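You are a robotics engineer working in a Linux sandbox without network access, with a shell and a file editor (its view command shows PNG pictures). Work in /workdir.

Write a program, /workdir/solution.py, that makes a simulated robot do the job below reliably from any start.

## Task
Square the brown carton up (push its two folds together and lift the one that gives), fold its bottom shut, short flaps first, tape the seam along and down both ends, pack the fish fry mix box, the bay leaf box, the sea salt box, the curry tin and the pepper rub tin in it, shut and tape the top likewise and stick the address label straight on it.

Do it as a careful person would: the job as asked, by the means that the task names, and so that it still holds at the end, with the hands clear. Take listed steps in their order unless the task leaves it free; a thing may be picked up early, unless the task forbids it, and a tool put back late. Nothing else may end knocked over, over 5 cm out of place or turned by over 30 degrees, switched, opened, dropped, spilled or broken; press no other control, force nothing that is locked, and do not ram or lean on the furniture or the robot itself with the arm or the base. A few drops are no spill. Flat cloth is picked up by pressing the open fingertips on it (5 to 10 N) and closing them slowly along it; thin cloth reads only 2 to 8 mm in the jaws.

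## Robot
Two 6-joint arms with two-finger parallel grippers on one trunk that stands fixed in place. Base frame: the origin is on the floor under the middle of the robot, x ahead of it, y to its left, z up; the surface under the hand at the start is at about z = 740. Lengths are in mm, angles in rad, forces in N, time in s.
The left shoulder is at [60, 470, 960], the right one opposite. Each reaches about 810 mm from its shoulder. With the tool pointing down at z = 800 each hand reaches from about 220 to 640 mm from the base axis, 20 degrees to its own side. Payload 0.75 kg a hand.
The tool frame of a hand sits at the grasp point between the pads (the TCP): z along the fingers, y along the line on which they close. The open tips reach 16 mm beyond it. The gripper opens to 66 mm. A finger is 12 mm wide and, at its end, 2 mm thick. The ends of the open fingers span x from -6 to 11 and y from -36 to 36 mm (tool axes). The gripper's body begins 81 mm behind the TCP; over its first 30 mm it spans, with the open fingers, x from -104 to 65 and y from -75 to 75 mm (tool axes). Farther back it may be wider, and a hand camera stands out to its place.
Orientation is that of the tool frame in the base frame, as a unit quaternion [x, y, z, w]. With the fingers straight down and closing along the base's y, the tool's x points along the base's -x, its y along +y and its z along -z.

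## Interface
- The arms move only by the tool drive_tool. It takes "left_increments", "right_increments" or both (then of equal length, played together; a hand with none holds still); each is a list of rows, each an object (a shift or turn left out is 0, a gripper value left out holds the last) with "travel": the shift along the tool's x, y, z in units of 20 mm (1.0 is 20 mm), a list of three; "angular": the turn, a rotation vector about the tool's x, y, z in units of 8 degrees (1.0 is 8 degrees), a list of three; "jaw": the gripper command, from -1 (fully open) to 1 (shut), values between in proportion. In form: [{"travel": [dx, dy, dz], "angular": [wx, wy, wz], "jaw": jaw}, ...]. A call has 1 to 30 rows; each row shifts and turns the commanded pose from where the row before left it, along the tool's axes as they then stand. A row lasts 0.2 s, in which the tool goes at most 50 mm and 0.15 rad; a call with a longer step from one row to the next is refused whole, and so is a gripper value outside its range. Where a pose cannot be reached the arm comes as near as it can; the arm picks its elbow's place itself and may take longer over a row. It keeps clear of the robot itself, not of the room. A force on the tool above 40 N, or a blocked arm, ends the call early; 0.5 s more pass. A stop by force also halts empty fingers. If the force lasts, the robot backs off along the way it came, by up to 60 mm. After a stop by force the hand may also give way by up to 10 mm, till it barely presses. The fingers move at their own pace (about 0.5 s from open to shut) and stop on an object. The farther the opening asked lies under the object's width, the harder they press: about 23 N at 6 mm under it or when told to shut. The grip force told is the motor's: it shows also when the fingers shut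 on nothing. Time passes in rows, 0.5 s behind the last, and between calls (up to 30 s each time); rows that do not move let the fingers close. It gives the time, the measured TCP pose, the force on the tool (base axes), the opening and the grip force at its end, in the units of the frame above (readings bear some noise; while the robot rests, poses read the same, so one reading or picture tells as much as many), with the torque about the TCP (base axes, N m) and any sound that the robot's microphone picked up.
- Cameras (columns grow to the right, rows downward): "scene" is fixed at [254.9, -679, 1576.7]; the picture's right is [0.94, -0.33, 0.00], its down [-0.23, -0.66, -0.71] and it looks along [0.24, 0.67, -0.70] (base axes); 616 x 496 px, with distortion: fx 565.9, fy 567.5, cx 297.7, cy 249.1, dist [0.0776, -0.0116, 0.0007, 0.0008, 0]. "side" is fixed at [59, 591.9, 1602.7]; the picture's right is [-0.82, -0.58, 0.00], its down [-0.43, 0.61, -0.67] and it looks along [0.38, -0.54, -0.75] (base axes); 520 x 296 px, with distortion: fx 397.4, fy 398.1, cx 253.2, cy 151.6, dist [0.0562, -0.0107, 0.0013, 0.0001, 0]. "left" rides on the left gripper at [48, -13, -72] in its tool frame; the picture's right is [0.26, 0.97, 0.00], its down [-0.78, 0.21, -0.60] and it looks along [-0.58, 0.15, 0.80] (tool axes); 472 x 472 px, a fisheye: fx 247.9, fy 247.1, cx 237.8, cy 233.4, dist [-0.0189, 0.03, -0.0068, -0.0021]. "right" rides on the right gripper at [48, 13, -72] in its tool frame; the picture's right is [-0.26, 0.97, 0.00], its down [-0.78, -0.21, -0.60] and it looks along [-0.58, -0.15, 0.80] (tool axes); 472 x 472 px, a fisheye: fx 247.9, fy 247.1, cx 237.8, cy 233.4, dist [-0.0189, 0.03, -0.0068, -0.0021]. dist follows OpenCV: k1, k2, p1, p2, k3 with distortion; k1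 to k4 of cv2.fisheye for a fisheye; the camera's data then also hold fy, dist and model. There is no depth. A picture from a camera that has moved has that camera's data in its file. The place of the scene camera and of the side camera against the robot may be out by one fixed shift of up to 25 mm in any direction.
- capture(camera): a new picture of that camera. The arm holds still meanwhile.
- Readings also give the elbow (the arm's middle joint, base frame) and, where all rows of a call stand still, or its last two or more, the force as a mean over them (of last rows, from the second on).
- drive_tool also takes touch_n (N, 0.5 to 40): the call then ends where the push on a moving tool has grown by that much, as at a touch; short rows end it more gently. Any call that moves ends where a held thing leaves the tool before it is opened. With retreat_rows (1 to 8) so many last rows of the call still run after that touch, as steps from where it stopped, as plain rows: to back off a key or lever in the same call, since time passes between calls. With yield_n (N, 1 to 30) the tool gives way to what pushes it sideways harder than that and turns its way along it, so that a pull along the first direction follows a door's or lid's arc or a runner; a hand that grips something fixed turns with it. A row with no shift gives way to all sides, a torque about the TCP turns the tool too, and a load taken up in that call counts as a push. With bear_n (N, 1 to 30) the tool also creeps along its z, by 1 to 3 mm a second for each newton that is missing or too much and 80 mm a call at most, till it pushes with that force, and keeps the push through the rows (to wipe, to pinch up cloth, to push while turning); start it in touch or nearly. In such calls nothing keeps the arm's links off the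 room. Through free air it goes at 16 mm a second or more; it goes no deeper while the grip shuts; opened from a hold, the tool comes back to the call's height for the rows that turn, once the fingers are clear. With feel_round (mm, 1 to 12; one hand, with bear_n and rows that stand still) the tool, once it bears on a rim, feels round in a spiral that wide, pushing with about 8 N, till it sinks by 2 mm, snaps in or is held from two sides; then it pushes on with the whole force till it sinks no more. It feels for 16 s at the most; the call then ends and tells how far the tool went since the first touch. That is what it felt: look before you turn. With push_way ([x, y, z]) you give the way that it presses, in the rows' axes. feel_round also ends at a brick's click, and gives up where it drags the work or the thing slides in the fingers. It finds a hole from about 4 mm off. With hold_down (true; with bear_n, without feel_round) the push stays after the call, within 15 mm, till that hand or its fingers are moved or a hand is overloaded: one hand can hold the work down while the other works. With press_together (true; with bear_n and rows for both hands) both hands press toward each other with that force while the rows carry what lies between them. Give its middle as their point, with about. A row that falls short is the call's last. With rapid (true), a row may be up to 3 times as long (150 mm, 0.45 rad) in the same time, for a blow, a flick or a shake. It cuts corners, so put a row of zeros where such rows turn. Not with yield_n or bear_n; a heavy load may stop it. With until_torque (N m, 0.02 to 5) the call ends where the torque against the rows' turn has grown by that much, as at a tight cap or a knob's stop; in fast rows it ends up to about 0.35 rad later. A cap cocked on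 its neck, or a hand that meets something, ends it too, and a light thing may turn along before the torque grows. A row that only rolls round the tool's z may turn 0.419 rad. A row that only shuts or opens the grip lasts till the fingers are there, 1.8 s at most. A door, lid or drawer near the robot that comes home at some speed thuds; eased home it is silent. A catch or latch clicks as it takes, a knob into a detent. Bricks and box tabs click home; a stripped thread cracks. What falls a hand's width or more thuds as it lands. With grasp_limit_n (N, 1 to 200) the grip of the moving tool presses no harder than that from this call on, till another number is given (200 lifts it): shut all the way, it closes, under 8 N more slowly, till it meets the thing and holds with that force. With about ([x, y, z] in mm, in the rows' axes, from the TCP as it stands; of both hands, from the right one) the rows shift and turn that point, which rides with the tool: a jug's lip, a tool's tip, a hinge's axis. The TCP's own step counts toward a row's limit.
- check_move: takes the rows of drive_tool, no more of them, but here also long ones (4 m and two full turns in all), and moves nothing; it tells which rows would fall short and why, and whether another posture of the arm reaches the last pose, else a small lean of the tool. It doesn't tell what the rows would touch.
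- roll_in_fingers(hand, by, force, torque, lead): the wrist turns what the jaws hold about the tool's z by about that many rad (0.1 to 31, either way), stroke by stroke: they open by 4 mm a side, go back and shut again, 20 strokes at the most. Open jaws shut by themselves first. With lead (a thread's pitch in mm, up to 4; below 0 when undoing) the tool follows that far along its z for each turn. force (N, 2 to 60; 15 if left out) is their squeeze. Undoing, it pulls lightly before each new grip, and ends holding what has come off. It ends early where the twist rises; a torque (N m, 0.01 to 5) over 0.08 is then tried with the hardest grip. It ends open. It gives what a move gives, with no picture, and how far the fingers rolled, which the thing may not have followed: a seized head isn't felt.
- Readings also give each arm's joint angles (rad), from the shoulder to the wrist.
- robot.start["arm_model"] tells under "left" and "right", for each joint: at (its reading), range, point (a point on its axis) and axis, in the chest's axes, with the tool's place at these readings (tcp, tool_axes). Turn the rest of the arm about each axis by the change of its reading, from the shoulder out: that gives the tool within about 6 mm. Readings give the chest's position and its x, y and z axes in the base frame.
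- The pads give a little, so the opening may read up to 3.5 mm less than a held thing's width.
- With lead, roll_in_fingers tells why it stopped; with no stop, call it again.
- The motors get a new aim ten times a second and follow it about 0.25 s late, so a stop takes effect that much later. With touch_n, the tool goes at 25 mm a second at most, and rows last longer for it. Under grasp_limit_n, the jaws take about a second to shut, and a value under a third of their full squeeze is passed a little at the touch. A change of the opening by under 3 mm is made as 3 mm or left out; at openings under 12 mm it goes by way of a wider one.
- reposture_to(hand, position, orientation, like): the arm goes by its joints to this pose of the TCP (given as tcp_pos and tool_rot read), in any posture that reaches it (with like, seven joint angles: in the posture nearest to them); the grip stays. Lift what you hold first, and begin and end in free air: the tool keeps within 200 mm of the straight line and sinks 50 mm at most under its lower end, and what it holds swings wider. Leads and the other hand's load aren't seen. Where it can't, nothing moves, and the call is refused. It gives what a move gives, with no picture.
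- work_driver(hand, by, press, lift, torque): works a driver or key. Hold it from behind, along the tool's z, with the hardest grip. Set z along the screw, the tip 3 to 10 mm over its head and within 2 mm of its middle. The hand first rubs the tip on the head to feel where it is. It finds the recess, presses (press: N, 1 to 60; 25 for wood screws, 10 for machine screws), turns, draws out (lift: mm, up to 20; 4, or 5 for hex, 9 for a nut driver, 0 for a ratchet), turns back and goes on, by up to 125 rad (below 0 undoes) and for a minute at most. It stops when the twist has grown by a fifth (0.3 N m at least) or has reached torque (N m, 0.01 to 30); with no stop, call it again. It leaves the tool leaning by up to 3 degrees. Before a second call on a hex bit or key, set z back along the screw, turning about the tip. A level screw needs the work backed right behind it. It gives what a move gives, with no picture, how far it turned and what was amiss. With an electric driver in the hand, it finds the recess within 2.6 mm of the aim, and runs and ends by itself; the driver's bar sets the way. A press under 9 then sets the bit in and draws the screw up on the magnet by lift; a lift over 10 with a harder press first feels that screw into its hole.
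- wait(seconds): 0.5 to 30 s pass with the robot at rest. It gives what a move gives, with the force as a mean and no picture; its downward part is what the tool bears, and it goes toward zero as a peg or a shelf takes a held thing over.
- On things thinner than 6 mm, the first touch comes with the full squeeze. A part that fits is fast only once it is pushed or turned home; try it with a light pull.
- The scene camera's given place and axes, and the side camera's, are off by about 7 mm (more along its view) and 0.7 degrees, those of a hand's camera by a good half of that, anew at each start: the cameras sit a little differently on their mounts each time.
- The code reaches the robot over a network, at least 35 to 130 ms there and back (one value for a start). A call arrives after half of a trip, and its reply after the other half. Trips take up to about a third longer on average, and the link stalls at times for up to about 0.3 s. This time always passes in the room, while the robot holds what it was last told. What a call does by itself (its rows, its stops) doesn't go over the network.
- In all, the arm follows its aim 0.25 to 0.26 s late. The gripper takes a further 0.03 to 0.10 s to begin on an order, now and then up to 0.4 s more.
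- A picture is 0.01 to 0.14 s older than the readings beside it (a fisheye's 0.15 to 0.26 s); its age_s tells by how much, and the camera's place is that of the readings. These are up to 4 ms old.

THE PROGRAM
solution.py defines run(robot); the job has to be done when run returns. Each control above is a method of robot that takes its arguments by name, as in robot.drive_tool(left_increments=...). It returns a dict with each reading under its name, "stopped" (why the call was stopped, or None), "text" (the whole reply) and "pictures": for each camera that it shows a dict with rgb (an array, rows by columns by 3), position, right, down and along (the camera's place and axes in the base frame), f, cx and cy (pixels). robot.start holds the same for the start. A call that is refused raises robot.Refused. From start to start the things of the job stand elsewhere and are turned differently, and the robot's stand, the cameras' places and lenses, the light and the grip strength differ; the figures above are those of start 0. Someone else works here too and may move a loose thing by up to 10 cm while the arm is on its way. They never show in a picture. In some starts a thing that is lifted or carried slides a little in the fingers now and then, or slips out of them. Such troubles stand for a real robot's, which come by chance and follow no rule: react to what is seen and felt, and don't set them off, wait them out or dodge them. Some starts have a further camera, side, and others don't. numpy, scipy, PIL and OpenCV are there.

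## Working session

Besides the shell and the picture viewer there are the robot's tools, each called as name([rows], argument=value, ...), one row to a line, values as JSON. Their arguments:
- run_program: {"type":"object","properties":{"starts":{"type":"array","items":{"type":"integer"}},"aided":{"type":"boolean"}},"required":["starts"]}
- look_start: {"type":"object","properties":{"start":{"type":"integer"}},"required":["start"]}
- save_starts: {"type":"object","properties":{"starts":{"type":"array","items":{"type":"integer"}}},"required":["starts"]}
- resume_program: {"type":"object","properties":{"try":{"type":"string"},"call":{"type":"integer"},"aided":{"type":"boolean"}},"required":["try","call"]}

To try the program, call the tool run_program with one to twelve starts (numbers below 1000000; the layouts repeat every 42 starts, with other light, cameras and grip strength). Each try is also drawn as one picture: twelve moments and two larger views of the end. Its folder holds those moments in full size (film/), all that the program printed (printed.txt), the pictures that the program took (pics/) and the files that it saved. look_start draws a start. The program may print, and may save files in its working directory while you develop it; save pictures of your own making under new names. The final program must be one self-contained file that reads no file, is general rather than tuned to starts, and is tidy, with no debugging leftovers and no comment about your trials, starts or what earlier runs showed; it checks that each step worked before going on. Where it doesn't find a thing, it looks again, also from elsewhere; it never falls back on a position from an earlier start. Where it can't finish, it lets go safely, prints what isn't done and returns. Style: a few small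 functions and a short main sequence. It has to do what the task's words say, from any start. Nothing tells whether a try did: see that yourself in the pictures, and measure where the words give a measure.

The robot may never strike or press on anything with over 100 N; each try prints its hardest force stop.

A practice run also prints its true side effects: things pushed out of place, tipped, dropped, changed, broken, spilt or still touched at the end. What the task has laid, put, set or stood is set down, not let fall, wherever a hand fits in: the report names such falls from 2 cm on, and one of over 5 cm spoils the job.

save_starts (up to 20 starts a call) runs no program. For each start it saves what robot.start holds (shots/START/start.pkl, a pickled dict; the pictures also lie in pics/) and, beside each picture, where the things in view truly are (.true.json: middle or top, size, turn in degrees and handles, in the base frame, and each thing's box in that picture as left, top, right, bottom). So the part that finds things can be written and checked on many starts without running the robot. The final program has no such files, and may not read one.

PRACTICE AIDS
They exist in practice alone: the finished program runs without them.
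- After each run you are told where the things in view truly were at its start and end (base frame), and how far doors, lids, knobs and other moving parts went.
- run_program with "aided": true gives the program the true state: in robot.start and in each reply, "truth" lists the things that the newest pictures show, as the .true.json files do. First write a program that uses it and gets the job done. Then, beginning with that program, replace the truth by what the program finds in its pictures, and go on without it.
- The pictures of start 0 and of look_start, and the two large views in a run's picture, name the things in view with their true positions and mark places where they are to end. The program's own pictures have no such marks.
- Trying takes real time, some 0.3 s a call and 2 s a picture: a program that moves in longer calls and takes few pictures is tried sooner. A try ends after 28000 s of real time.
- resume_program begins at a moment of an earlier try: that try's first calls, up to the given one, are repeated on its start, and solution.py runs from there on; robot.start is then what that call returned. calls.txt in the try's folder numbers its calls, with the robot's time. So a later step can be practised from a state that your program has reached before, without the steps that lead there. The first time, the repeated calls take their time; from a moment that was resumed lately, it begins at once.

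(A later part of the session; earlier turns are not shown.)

```bash
cd /workdir; cat src/45_flaps.py src/48_carry.py src/50_gun.py
```

```text
# ---------------------------------------------------------------- flaps
# Box frame: origin in the middle between the walls, x along the seam toward the left hand, z up.

def heading(azimuth):
    return np.array([np.cos(azimuth), np.sin(azimuth), 0.0])


def fingertips(p, outward, elevation, normal):
    """Hand, camera up, that comes from `outward` at an elevation and touches a face of that normal at p."""
    T = tool(p, -outward * np.cos(elevation) - Z * np.sin(elevation), np.cross(Z, outward))
    return T @ shift(-np.clip(4 - 40 * (T[:3, 0] @ normal), -3, 11), 0, -16)


def on_short_flap(box, arm, angle):
    out = arm.side * X
    p, normal = on_flap(122 * out + 46.5 * Z, out, angle * DEG, 58)
    return box @ fingertips(p, out, np.interp(angle, [0, 137], [46, 72]) * DEG, normal)


def on_near_flap(box, arm, angle, force):
    p, normal = on_flap(87 * Y + 50.5 * Z, Y, angle * DEG, 55)
    return arm.pressing(box @ fingertips(p, unit(Y - X), 50 * DEG, normal), -force * box[:3, :3] @ normal)


def on_far_flap(box, arm, angle, force):
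    """Open hand whose one fingertip pushes the far flap; when that is shut, the other rests on the near flap."""
    p, normal = on_flap(-87 * Y + 50.5 * Z, -Y, angle * DEG, np.interp(angle, [45, 90], [66, 54]))
    return arm.pressing(box @ tool(p + 80 * X, -X - 1.3 * Z, -Y, (11, 33, 16)), -force * box[:3, :3] @ normal)


def beside_seam(box, arm, force):
    """Shut left hand that holds the box down by its far flap, out of the tape gun's way."""
    T = tool(np.array([30, -68, 52.5]), (-1, 1, -1.5), -X - Y, (11, 0, 16))
    return arm.pressing(box @ T, -force * Z)


def astride(box, arm, opening, x, y, z, roll, down=0.0, slope=24):
    """Open hand at its end of the box: one fingertip at (x, y, z) on the short flap, the other outside a long flap."""
    out = arm.side * X
    T = tool(np.array([arm.side * x, -arm.side * y, z]), -out - Z * np.tan(slope * DEG), np.cross(Z, out))
    return arm.pressing(box @ T @ turn(Z, roll * DEG) @ shift(-4, -1 - opening / 2, -16), -down * Z)


def prefold(rig, box):
    """Fold the short flaps in once, which breaks their creases and forces the walls square."""
    rig.swing({arm: shift(z=50) @ on_short_flap(box, arm, -35) for arm in rig.arms}, {arm: 30 for arm in rig.arms})
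    angles = (-30, 0, 15, 30, 45, 60, 75, 90, 60, 30, 0)
    rig.move({arm: [on_short_flap(box, arm, angle) for angle in angles] for arm in rig.arms}, 90)
    rig.lift(60, *rig.arms)


def fold_flaps(rig, box):
    """Hold the short flaps down with one finger of each hand while the other finger rolls a long flap over them."""
    def go(arms, opening, *places):
        rig.move({arm: [astride(box, arm, opening, *place) for place in places] for arm in arms}, 80,
                 {arm: opening for arm in arms})

    rig.swing({arm: astride(box, arm, 66, 170, 42, 150, 10) for arm in rig.arms}, {arm: 66 for arm in rig.arms})
    go(rig.arms, 66, (150, 42, 110, 10), (120, 42, 102, 10), (100, 40, 96, 10, 2), (86, 40, 80, 10, 5),
       (80, 38, 62, 15, 7), (80, 38, 50, 20, 9))
    for arm in rig.right, rig.left:
        go([arm], 66, (82, 35, 50, 45, 10), (84, 33, 50, 75, 11))
        go([arm], 46, (84, 31, 50, 80, 11), (86, 31, 49, 102, 12), (88, 33, 53, 102, 6), (112, 33, 54, 96, 4, 32),
           (126, 28, 54, 88, 3, 46))
        go([arm], 60, (142, 18, 54, 80, 3, 55), (156, 16, 52, 78, 3, 55), (156, 12, 36, 78, 6, 55), (154, 10, 18, 78, 10, 55))
    go(rig.arms, 60, (156, 14, 45, 78, 0, 55), (180, 26, 100, 78, 0, 45), (190, 42, 160, 84, 0, 35))


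def shut_long_flaps(rig, box):
    """Shut the long flaps and leave the left hand holding both down."""
    left, right = rig.arms
    rig.swing({right: shift(z=70) @ on_near_flap(box, right, 25, 0), left: shift(z=80) @ on_far_flap(box, left, 0, 0)},
              {right: 0, left: 66})
    rig.move({right: [on_near_flap(box, right, *step) for step in ((25, 0), (50, 2), (70, 5), (90, 10))]}, 80)
    steps = ((0, 0), (25, 1), (45, 6), (60, 6), (75, 7), (90, 10))
    rig.move({left: [on_far_flap(box, left, *step) for step in steps]}, 80)
    rig.lift(100, right)


# ---------------------------------------------------------------- moving the box

CORNER, PIVOT = np.array([124.0, -89.0, 0.0]), -22.0


def on_end_walls(rig, box, room=0.0, force=0.0):
    """Goals for shut fingertips on the two end walls."""
    goals = {}
    for arm in rig.arms:
        normal = arm.side * box[:3, 0]
        along = -heading((94 if arm is rig.left else -74) * DEG) - 0.62 * Z
        T = tool(apply(box, (arm.side * 125, 0, 22)), along, np.cross(Z, along), (-3, 0, 16))
        goals[arm] = arm.pressing(T @ shift(z=-room), -force * normal)
    return goals


def carry_box(rig, box, to, flaps):
    """Clamp the box between its end walls and set it down at another place."""
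    rig.swing(on_end_walls(rig, shift(z=50) @ box, 80), {arm: 0 for arm in rig.arms})
    rig.move(path([on_end_walls(rig, box, 50), on_end_walls(rig, box, 12)]))
    rig.move(on_end_walls(rig, box, 0, 7), 40)
    lifted = [shift(z=15) @ between(box, to, t) for t in np.linspace(0, 1, 7)]
    rig.move(path([on_end_walls(rig, T, 0, 7) for T in lifted + [to]]), 80)
    rig.move(path([on_end_walls(rig, to, 12), on_end_walls(rig, to, 50), on_end_walls(rig, shift(z=50) @ to, 80)]), 100)
    return find_box(rig, to, flaps)


def on_corners(rig, box, room=0.0, force=0.0):
    """Goals for open hands astride two opposite edges of the box, leaning toward where the arms come from."""
    goals = {}
    for arm in rig.arms:
        out = arm.side * unit(X - Y)
        want = box[:3, :3].T @ unit(heading((80 if arm is rig.left else -92) * DEG) + 0.6 * Z)
        swerve = np.clip(np.arctan2(np.cross(out, want)[2], out @ want), -0.4, 0.4)
        rise, level = np.clip(np.arcsin(want[2]), -0.55, 0.55), rot(Z * swerve) @ out
        middle = arm.side * CORNER + PIVOT * Z - 33 * rot(-Z * swerve) @ out + room * level
        T = tool(middle, -level * np.cos(rise) - Z * np.sin(rise), np.cross(Z, level), (4, 0, 16))
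        goals[arm] = arm.pressing(box @ T, -force * box[:3, :3] @ unit(arm.side * CORNER))
    return goals


def turn_over(rig, box, spot):
    """Turn the box over about the diagonal between two opposite edges."""
    yaw = 72 * DEG - yaw_of(box) - 2 * np.arctan2(CORNER[1], CORNER[0])
    way = []
    for t in np.linspace(0, 1, 25):
        height = np.interp(t, [0, 0.2, 0.75, 1], [BOTTOM_UP + PIVOT, 950, 950, TOP_UP - PIVOT])
        R = rot(Z * yaw * t ** 2) @ box[:3, :3] @ rot(unit(CORNER) * -np.pi * np.clip((t - 0.05) / 0.85, 0, 1))
        way.append(pose(np.r_[box[:2, 3] + t * (spot - box[:2, 3]), height], R) @ shift(z=-PIVOT))
    rig.swing(on_corners(rig, shift(z=130) @ box, 70), {arm: 66 for arm in rig.arms})
    rig.move(path([on_corners(rig, box, 60), on_corners(rig, box, 10)]))
    rig.move(on_corners(rig, box, 0, 8), 40)
    rig.move(path([on_corners(rig, T, 0, 8) for T in way]), 100)
    rig.move(path([on_corners(rig, way[-1], 12), on_corners(rig, way[-1], 60),
                   on_corners(rig, shift(z=130) @ way[-1], 70)]), 100)
    return find_box(rig, placed(*spot, 72 * DEG, TOP_UP), OPEN)


# ---------------------------------------------------------------- the tape gun
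# Gun frame: x to the nose, z up along the roller while the gun lies on its side, origin on the table.

ROLLER, ROLLER_RADIUS = np.array([139.5, -47.5, 29.0]), 12.0
GUN_WEIGHT, GUN_CENTRE = 3.7, np.array([38.0, 14.0, 29.0])
TOP_GRIP = tool(np.array([-52, -14, 29.0]), -Z, Y)
WORK_GRIP = tool(np.array([-52, -14, 22.0]), (np.sin(42 * DEG), 0, -np.cos(42 * DEG)), -Y)
ROOF, END = 52.5 + ROLLER_RADIUS, 124 + ROLLER_RADIUS


def gun_rolled(lying, t):
    """The gun part t of the way from lying to standing on its roller, whose lower rim stays in place."""
    rim = ROLLER * (1, 1, 0) - ROLLER_RADIUS * Y
    return (lying @ pose(rim) @ turn(Z, -35 * DEG * t) @ turn(X, 90 * DEG * t)
            @ turn(Z, -35 * DEG * t, ROLLER_RADIUS * Y) @ pose(-rim))


def gun_upright(box, centre, pitch):
    """The gun with its roller's middle at `centre` of the box frame, trailing along the seam, handle up by `pitch`."""
    return box @ pose(centre, np.column_stack([-X, Z, Y])) @ turn(Z, -pitch * DEG) @ pose(-ROLLER)


def parking_place(arm, flat, gun):
    """Where the gun is clear of the carton and lies right for the wrist."""
    x, y = np.clip(gun[0, 3], 388, 470), min(-465, apply(flat, (205, 0, 0))[1] - 150)
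    return placed(x, y, np.arctan2(y - arm.shoulder[1], x - 150) - 36 * DEG)


def held_gun(rig, hold):
    return held(rig, rig.right, GUN, hold, (7, 1.5, 7, 2, 4, 2))


def grasp_gun(rig, guess, grip):
    """Take the lying gun by its handle. Returns where it lies."""
    arm = rig.right
    gun = close_in(rig, arm, GUN, guess, lambda place: place @ shift(40 * (grip is TOP_GRIP), 0, 200) @ grip)
    rig.move({arm: [shift(z=100) @ gun @ grip, shift(z=30) @ gun @ grip]}, openings={arm: 56})
    rig.move({arm: gun @ grip}, 60)
    rig.settle({arm: gun @ grip})
    rig.grip({arm: 0})
    if not 17 < arm.opening < 28:
        raise Failed("the tape gun is not in the hand")
    return gun


def slide_gun(rig, guess, to):
    """Slide the lying gun over the table."""
    arm, gun = rig.right, grasp_gun(rig, guess, TOP_GRIP)
    rig.move({arm: [shift(z=3) @ between(gun, to, t) @ TOP_GRIP for t in np.linspace(0.2, 1, 5)]}, 80)
    rig.grip({arm: 56})
    rig.lift(200, arm)
    return to


def take_gun(rig, guess):
    """Roll the gun upright on the table, where its weight cannot twist it in the fingers, and lift it."""
    arm, gun = rig.right, grasp_gun(rig, guess, WORK_GRIP)
    hold = inv(gun) @ arm.pose
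    rig.move({arm: [gun_rolled(gun, t) @ hold for t in np.linspace(0.1, 1, 10)]}, 120)
    rig.lift(120, arm)
    return held_gun(rig, hold)


def lay_gun(rig, hold, place):
    arm = rig.right
    rig.swing({arm: shift(z=150) @ gun_rolled(place, 1) @ hold})
    hold = held_gun(rig, hold)
    rig.move({arm: shift(z=25) @ gun_rolled(place, 1) @ hold})
    rig.move({arm: [shift(z=3) @ gun_rolled(place, t) @ hold for t in np.linspace(1, 0, 11)]}, 100)
    rig.grip({arm: 56})
    rig.lift(200, arm)


class Taping:
    """Steers the held gun's roller in the box frame. Each stretch of tape that sticks is heard to rip off the roll."""

    def __init__(self, rig, box, hold):
        self.rig, self.arm, self.box, self.hold = rig, rig.right, box, hold
        self.bias = np.zeros(3)
        rig.sounds.clear()

    @property
    def stuck(self):
        return self.rig.sounds.count("rip")

    @property
    def roller(self):
        return apply(inv(self.box) @ self.arm.pose @ inv(self.hold), ROLLER)

    def goal(self, x, z, pitch, push=np.zeros(3)):
        gun = gun_upright(self.box, self.bias + (x, 0, z), pitch)
        T = self.arm.pressing(gun @ self.hold, GUN_WEIGHT * Z, apply(gun, GUN_CENTRE))
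        return self.arm.pressing(T, self.box[:3, :3] @ push, apply(gun, ROLLER))

    def go(self, *places, speed=50):
        self.rig.move({self.arm: [self.goal(*place) for place in places]}, speed)

    def hover(self, x, z, pitch):
        """Bring the roller down to a place in free air, and learn how far the arm falls short there."""
        self.go((x, z + 24, pitch), (x, z, pitch), speed=80)
        self.hold = held_gun(self.rig, self.hold)
        self.bias = np.clip(self.bias + (x, 0, z) - self.roller, -30, 30)

    def press(self, x, z, pitch, way, forces):
        """Push the roller on with growing force till the tape sticks. Returns the force that did it, or None."""
        before = self.stuck
        for force in forces:
            self.go((x, z, pitch, force * way), speed=50)
            if self.stuck > before:
                return force
        return None

    def stick(self, x, z, pitch, way):
        """Stick the stretch at a place, coming from free air."""
        for lower in (0, 8, -6):
            self.hover(x - 12 * way[0], z - lower - 12 * way[2], pitch)
            if self.press(x, z - lower * abs(way[0]), pitch, way, (3, 5, 7, 9, 11)):
                return
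        raise Failed("the tape does not stick")

    def along_wall(self, end, pitch):
        """Stick both stretches of an end wall, in the order in which the tape runs."""
        for z in (44, 16)[::end]:
            self.stick(end * END, z, pitch, -end * X)
            self.go((end * (END + 12), z, pitch))

    def along_roof(self, first, last):
        """Stick the seam's stretches from `first` up to `last`."""
        for k in range(first, last):
            x = 20 * k - 110
            if k == 0:
                self.stick(x, ROOF, 90, -Z)
            else:
                self.press(x, ROOF, 90, -Z, (6, 8.5, 11))
            self.bias[:2] += 0.5 * ((x, 0) - self.roller[:2])
        self.go((x, ROOF + 15, 90))

    def cut(self):
        """Tilt the blade against the tape and draw the gun away till the tape parts."""
        for place in ((175, 15, 45), (190, 45, 70), (195, 85, 80), (195, 125, 80), (195, 165, 80)):
            self.go(place, speed=80)
            if "snap" in self.rig.sounds:
                return
        raise Failed("the tape is not cut")


def tape_seam(rig, box, hold):
    """Run the tape up one end wall, along the seam and down the other, while the left hand holds the box."""
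    left, taping = rig.left, Taping(rig, box, hold)
    rig.swing({rig.right: taping.goal(-175, 90, 110)})
    taping.along_wall(-1, 110)
    taping.go((-146, 78, 100), speed=80)
    taping.along_roof(0, 5)
    rig.lift(60, left, speed=60)
    rig.swing({left: shift(z=60) @ beside_seam(box, left, 0)}, {left: 0})
    rig.move({left: [shift(z=20) @ beside_seam(box, left, 0), beside_seam(box, left, 9)]}, 80)
    taping.along_roof(5, 12)
    taping.go((135, 82, 60), (150, 65, 35), speed=80)
    taping.along_wall(1, 35)
    taping.cut()
    taping.go((150, 190, 80), (-100, 190, 90), speed=150)
    rig.lift(120, left)
    return taping.hold
```

```bash
cd /workdir; cat src/60_pack.py src/70_label.py src/90_main.py; echo ------; cat exp/lb1.py exp/lb2.py exp/all.py
```

```text
# ---------------------------------------------------------------- packing
# Item frame: origin in the middle of its foot, x along its long side. The gripper only just fits into the box, so it
# leans to reach the far end and tilts to reach the sides; an item is set down on an edge and then lies flat.

FLOOR = -44.5
Item = namedtuple("Item", "name size colour")
Slot = namedtuple("Slot", "x y offset lean tilt")
CURRY, PEPPER = Item("curry tin", (53, 53, 40), ORANGE), Item("pepper rub tin", (53, 53, 40), RED)
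BAY, SALT = Item("bay leaf box", (70, 50, 30), GREEN), Item("sea salt box", (70, 45, 35), BLUE)
FISH = Item("fish fry mix box", (115, 55, 40), YELLOW)
ITEMS, TINS = (BAY, FISH, SALT, CURRY, PEPPER), (CURRY, PEPPER)
SLOTS = (Slot(-76, -50, 0, 34, 24), Slot(-10, -54, 0, 13, 24), Slot(66, -51, -22, -4, 24),
         Slot(-48, 42, 14, 19, 19), Slot(62, 42, -16, 0, 19))
HAND_OUTLINE = np.array([(x, side * y, z) for side in (1, -1) for x, y, z in (
    (4, 37, 16), (4, 42, -6), (4, 52, -25), (-30, 76, -77), (25, 76, -77), (-30, 76, -106), (25, 76, -106),
    (65, 25, -62), (65, 25, -111), (-104, 28, -90), (-104, 28, -132), (0, 30, -200))])


def item_shape(item):
    if item in TINS:
        return Shape(drum(19.5 * Z, 25.8, 39, item.colour), f"the {item.name}", 0.45)
    band = [Face(np.array([0, 20.5, 40.2]), 57.5 * X, 7 * Y, RED)] if item is FISH else []
    return Shape(block(item.size[2] / 2 * Z, item.size, item.colour) + band, f"the {item.name}", 0.45)


def sight_item(views, item, near):
    """The best fit of an item on patches of its colour and size, the nearer to a point the better, or None."""
    grid = np.stack(np.meshgrid(np.arange(200, 820, 4.0), np.arange(60, 640, 4.0), TRAY + item.size[2] - 8), -1)[:, :, 0]
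    seen = sum(view.sample(view.likeness(item.colour) * view.tones[..., 3], view.project(grid)) for view in views)
    radius, shape = np.sqrt(item.size[0] * item.size[1]) / 8, item_shape(item)
    response = cv2.GaussianBlur(seen, (0, 0), 0.5 * radius) - 1.3 * cv2.GaussianBlur(seen, (0, 0), 1.5 * radius)
    response *= np.exp(-(np.linalg.norm(grid[..., :2] - near, axis=-1) / 270) ** 4)
    peaks = (response == cv2.dilate(response, np.ones((15, 15)))) & (response >= 0.4 * response.max())
    fits = [match(views, shape, placed(x, y, yaw * DEG, TRAY), (10, 10, 0, 0, 0, 0 if item in TINS else 25))
            for x, y, _ in grid[peaks][np.argsort(-response[peaks])[:3]] for yaw in range(0, 1 if item in TINS else 360, 90)]
    place, quality = max(fits, key=lambda fit: fit[1], default=(None, 0))
    return place if quality > shape.least else None


def find_items(rig, items, near):
    places, views = {}, []
    for k, (x, y) in enumerate(((340, 330), (450, 300), (400, 200), (420, 450))):
        views += views_from(rig, {rig.left: gaze(np.array([x, y, 1130.0]), (1.7 * x - 150, y, TRAY), np.pi, 0.2)})
        for item in [item for item in items if item not in places and k > 0]:
            place = sight_item(views, item, np.mean([T[:2, 3] for T in places.values()] or [near], axis=0))
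            if place is not None:
                places[item] = place
        if len(places) == len(items):
            return places
    raise Failed("not found: " + ", ".join(item.name for item in items if item not in places))


def item_grip(item, slot):
    along = (-np.sin(slot.lean * DEG), 0, -np.cos(slot.lean * DEG))
    return tool(np.array([slot.offset, 0, item.size[2] - 12]), along, -Y, (4, 0, 10))


def room_round(T, obstacles):
    """How far the open hand stays from obstacles, each given by the place of its foot and its size."""
    return min((abs(apply(inv(place) @ T, HAND_OUTLINE)) - np.multiply(size, (0.5, 0.5, 1))).max(1).min()
               for place, size in obstacles)


def picking_pose(arm, item, place, grip, obstacles):
    """The most upright way to reach an item. Tilted jaws tip it on an edge as they close."""
    def ease(T):
        return min(min(arm.slack(T @ shift(z=z)), 0.1 + 0.02 * room_round(T @ shift(z=z), obstacles)) for z in (0, -45, -90))

    options = []
    for tilts in ((0,), (-8, 8), (-15, 15), (-22, 22)):
        options += [place @ turn(Z, a * DEG) @ shift(z=-0.3 * abs(b)) @ turn(X, b * DEG, (item.size[2] - 14) * Z) @ grip
                    for a in range(0, 360, 15 if item in TINS else 180) for b in tilts]
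        best = max(options, key=ease)
        if ease(best) > 0.2:
            break
    return best


def pick(rig, item, guess, grip, obstacles):
    """Take an item and lift it."""
    def hover(place):
        return picking_pose(arm, item, place, grip, obstacles) @ shift(z=-90)

    arm = rig.left
    goal = hover(close_in(rig, arm, item_shape(item), guess, hover)) @ shift(z=90)
    rig.move({arm: goal @ shift(z=-35)})
    rig.settle({arm: goal @ shift(z=-35)}, 2.5)
    rig.move({arm: goal}, 60)
    rig.settle({arm: goal}, 2)
    rig.grip({arm: 0})
    if abs(arm.opening - item.size[1] + 2) > 5:
        raise Failed(f"the {item.name} is not in the hand")
    rig.move({arm: [shift(z=50) @ goal, shift(z=70) @ goal @ shift(z=-50)]}, 100)


def fetch(rig, item, guess, grip, obstacles):
    """Pick an item. Where it has been moved or slips out of the fingers, look for it again."""
    for _ in range(3):
        try:
            return pick(rig, item, guess, grip, obstacles)
        except Failed as trouble:
            print(f"{trouble}; looking for the {item.name} again")
            rig.grip({rig.left: 66})
            rig.move({rig.left: rig.left.goal @ shift(z=-60)})
            guess = find_items(rig, [item], guess[:2, 3])[item]
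    return pick(rig, item, guess, grip, obstacles)


def over_slot(item, slot, height, inward=0.0):
    """Tool pose in the box frame that holds an item over its slot."""
    side, rise = np.sign(slot.y), max(height - 135, 0)
    T = shift(slot.x + 0.3 * rise, slot.y - side * inward, FLOOR + height)
    return T @ turn(X, side * slot.tilt * DEG, (0, -side * item.size[1] / 2, 0)) @ turn(Y, 0.1 * rise * DEG) @ item_grip(item, slot)


def lower_in(rig, box, item, slot):
    """Lower the held item to the floor of the box. The gripper's rail enters one end after the other, with a sidestep.
    Returns whether it got there."""
    def down(height, inward=0.0):
        return {arm: box @ shift(-slid[0], 0, -slid[2]) @ over_slot(item, slot, height, inward)}

    arm, grip, middle = rig.left, item_grip(item, slot), item.size[2] / 2 * Z
    slid = apply(grip @ inv(held(rig, arm, item_shape(item), grip, (4, 1.5, 4, 2, 6, 2))), middle) - middle
    mouth = 143 + slid[2] - apply(over_slot(item, slot, 0), (25, -75 * np.sign(slot.y), -77))[2]
    rig.move(down(150, 8))
    rig.settle(down(150, 8), 2.5)
    for height, inward in (mouth + 65, 2), (mouth + 30, 0), (mouth + 3, 10), (mouth - 22, 10), (max(mouth - 45, 15), 5):
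        rig.move(down(height, inward), 80)
        print("   low", round(height), (arm.pose - down(height, inward)[arm])[:3, 3].round())
        if (arm.pose - down(height, inward)[arm])[2, 3] > 25:
            return False
    for force in 7, 10:
        rig.move(down(-22), 25, touch_n=force)
        print("   set", apply(inv(box), arm.pose[:3, 3]) - apply(inv(box), down(0)[arm][:3, 3]), arm.force)
        if (arm.pose - down(0)[arm])[2, 3] < 8:
            break
    return True


def set_in(rig, box, item, slot):
    arm = rig.left
    rig.swing({arm: pose((380, 240, 1020), (box @ over_slot(item, slot, 230))[:3, :3])})
    for _ in range(3):
        seen = find_box(rig, box, OPEN, [rig.right])
        box = seen if gap(seen, box)[0] > 10 else box
        rig.swing({arm: box @ over_slot(item, slot, 230)})
        down = lower_in(rig, box, item, slot)
        if down:
            rig.grip({arm: min(item.size[1] + 12, 66)})
        rig.move({arm: [box @ over_slot(item, slot, height) for height in (100, 150, 230)]}, 100)
        if down:
            return box
    raise Failed(f"the {item.name} does not go into the box")


def pack(rig, job):
    places = find_items(rig, ITEMS, (510, 330))
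    tins = sorted(TINS, key=lambda tin: -np.linalg.norm(places[tin][:3, 3] - rig.left.shoulder))
    for item, slot in zip((*tins, BAY, FISH, SALT), SLOTS):
        guess = places.pop(item)
        obstacles = [(T, other.size) for other, T in places.items()] + [(job.box, (256, 186, 140))]
        fetch(rig, item, guess, item_grip(item, slot), obstacles)
        job.box = find_box(rig, set_in(rig, job.box, item, slot), OPEN)


# ---------------------------------------------------------------- the label
# Label frame: origin on the table under its middle, y from the end that overhangs the feeder to the other.

FEEDER, PINCH = 75.0, -45.0
LABEL = Shape([Face(FEEDER * Z, 38 * X, 57 * Y, WHITE)], "the address label", 0.55)


def pinching(label, grip, back=0.0, up=0.0, pitch=42.0):
    """Tool pose that holds the label's end, drawn back and up from a label's place."""
    return label @ shift(0, PINCH - back, FEEDER + up) @ turn(X, -pitch * DEG) @ grip


def label_plan(arm, label, box):
    """The grip, and the place on one half of the box's top, that are easiest on the wrist."""
    def ease(grip, place):
        return min(arm.slack(pinching(T, grip, *step)) for T in (label, place) for step in ((0, 0), (60, 70), (130, 60), (-20, 110)))

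    grips = [tool(np.zeros(3), heading((90 + swivel) * DEG), side * Z, (4, 0, 16)) for swivel in range(-40, 41, 10) for side in (1, -1)]
    places = [box @ placed(0, 43, way * 90 * DEG, 52.5 - FEEDER) for way in (1, -1)]
    return max(((grip, place) for grip in grips for place in places), key=lambda plan: min(ease(*plan), 0.35) + 0.2 * plan[0][1, 2])


# ---------------------------------------------------------------- the job

def look_round(rig, job):
    job.flat = calibrate(rig, find_flat(rig, placed(400, -100, -90 * DEG)))
    job.spot = np.array([np.clip(apply(job.flat, (-85, 0, 0))[0] + 70, 365, 415), -100])
    job.label = placed(*apply(job.flat, (-85, 0, 0))[:2] + (260, -395), -88 * DEG)
    job.gun = job.gun_home = find(rig, GUN, placed(*apply(job.flat, (-85, 0, 0))[:2] + (18, -400), 0), [rig.right])


def make_room(rig, job):
    job.gun = slide_gun(rig, job.gun, parking_place(rig.right, job.flat, job.gun))


def fold_shut(rig, job):
    fold_flaps(rig, job.box)
    box = find_box(rig, job.box, FOLDED)
    job.box = carry_box(rig, box, placed(min(job.spot[0], 400), -125 if box[2, 3] > TOP_UP else -100, 143 * DEG, box[2, 3]), FOLDED)


def tape_shut(rig, job):
    shut_long_flaps(rig, job.box)
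    job.box = find_box(rig, job.box, SHUT, [rig.right])
    hold = tape_seam(rig, job.box, take_gun(rig, job.gun))
    lay_gun(rig, hold, job.gun)


def set_upright(rig, job):
    box = turn_over(rig, find_box(rig, job.box, SHUT), job.spot + (0, 20))
    job.box = carry_box(rig, box, placed(360, -38, 106 * DEG, TOP_UP), OPEN)


def fold_top(rig, job):
    prefold(rig, find_box(rig, job.box, OPEN))
    job.box = find_box(rig, job.box, CREASED)
    fold_shut(rig, job)


def put_gun_back(rig, job):
    slide_gun(rig, job.gun, job.gun_home)


STEPS = (("looking round", look_round),
         ("making room", make_room),
         ("squaring the carton up", square_up),
         ("folding the bottom shut", fold_shut),
         ("taping the bottom", tape_shut),
         ("turning the carton over", set_upright),
         ("packing", pack),
         ("folding the top shut", fold_top),
         ("taping the top", tape_shut),
         ("putting the tape gun back", put_gun_back))
------
def lab(rig,t='',F=None):
    l=rig.robot.now.get('address label'); R=rig.right
    print(rig.robot.n,t,'tip',apply(inv(F)@R.pose,(4,0,16)).round(1),R.force.round(),round(R.opening,1),'|',l and (apply(inv(F),l['centre']).round(),round(l['yaw']-yaw_of(F)/DEG),l['tilt'],l['size'],l.get('foot_top_z')))
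def experiment(rig,job):
    arm=rig.right; job.box=find_box(rig,job.box,SHUT)
    label=find(rig,LABEL,placed(*job.gun_home[:2,3]+(240,10),-88*DEG),[arm])
    grip,place=label_plan(arm,label,job.box)
    label=close_in(rig,arm,LABEL,label,lambda at:pinching(at,grip,70,80))
    rig.move({arm:pinching(label,grip,32,4)},openings={arm:36}); rig.settle({arm:pinching(label,grip,32,0)},1.5)
    rig.move({arm:pinching(label,grip)},40); rig.settle({arm:pinching(label,grip)},1); lab(rig,'at',label); snap(rig,arm)
    rig.grip({arm:0}); lab(rig,'shut',label); snap(rig,arm)
    for b,u in((15,3),(40,10),(80,25),(130,60)):
        rig.move({arm:pinching(label,grip,b,u)},60); lab(rig,'pull',label); snap(rig,arm)
    rig.move({arm:pinching(label,grip,130,230)})
    rig.swing({arm:pinching(place,grip,-20,130),rig.left:gaze(apply(place,(0,0,75))+(-60,260,90),apply(place,(0,0,110)),0,.2)}); lab(rig,'over',place); snap(rig,arm,rig.left)
    job.grip,job.place=grip,place
exec(open('/workdir/exp/lb1.py').read().split('def experiment')[0]) if 0 else None
def lab(rig,t='',F=None):
    l=rig.robot.now.get('address label'); R=rig.right
    print(rig.robot.n,t,'tip',apply(inv(F)@R.pose,(4,0,16)).round(1),R.force.round(),'L',apply(inv(F)@rig.left.pose,(4,0,16)).round(),rig.left.force.round(),'|',l and (apply(inv(F),l['centre']).round(),round(l['yaw']-yaw_of(F)/DEG),l['tilt'],l.get('foot_top_z')))
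def dab(arm,place,y,up,force):
    T=place@tool(np.array([0,y,FEEDER+up]),(0,-1,-1.5),X,(11,0,16))
    T=max((T,place@tool(np.array([0,y,FEEDER+up]),(0,-1,-1.5),-X,(-3,0,16))),key=arm.slack)
    return arm.pressing(T,-force*Z)
def experiment(rig,job):
    arm,left=rig.right,rig.left; grip,place=job.grip,job.place; print(yaw_of(place)/DEG+90, [round(left.slack(dab(left,place,y,0,0)),2) for y in(38,0,-38)])
    rig.move({arm:pinching(place,grip,-22,85,27)}); rig.settle({arm:pinching(place,grip,-22,85,27)},1.5); lab(rig,'hover',place); snap(rig,left)
    for b,u in((-22,62),(-10,40),(-2,20),(-2,10)):
        rig.move({arm:pinching(place,grip,b,u,27)},40); lab(rig,'lay',place); snap(rig,left)
    rig.grip({arm:24}); lab(rig,'open',place); snap(rig,left)
    for b,u in((15,14),(35,20),(60,60)):
        rig.move({arm:pinching(place,grip,b,u,27)},40); lab(rig,'away',place); snap(rig,left)
def experiment(rig,job):
    steps(rig,job,0,99)
```

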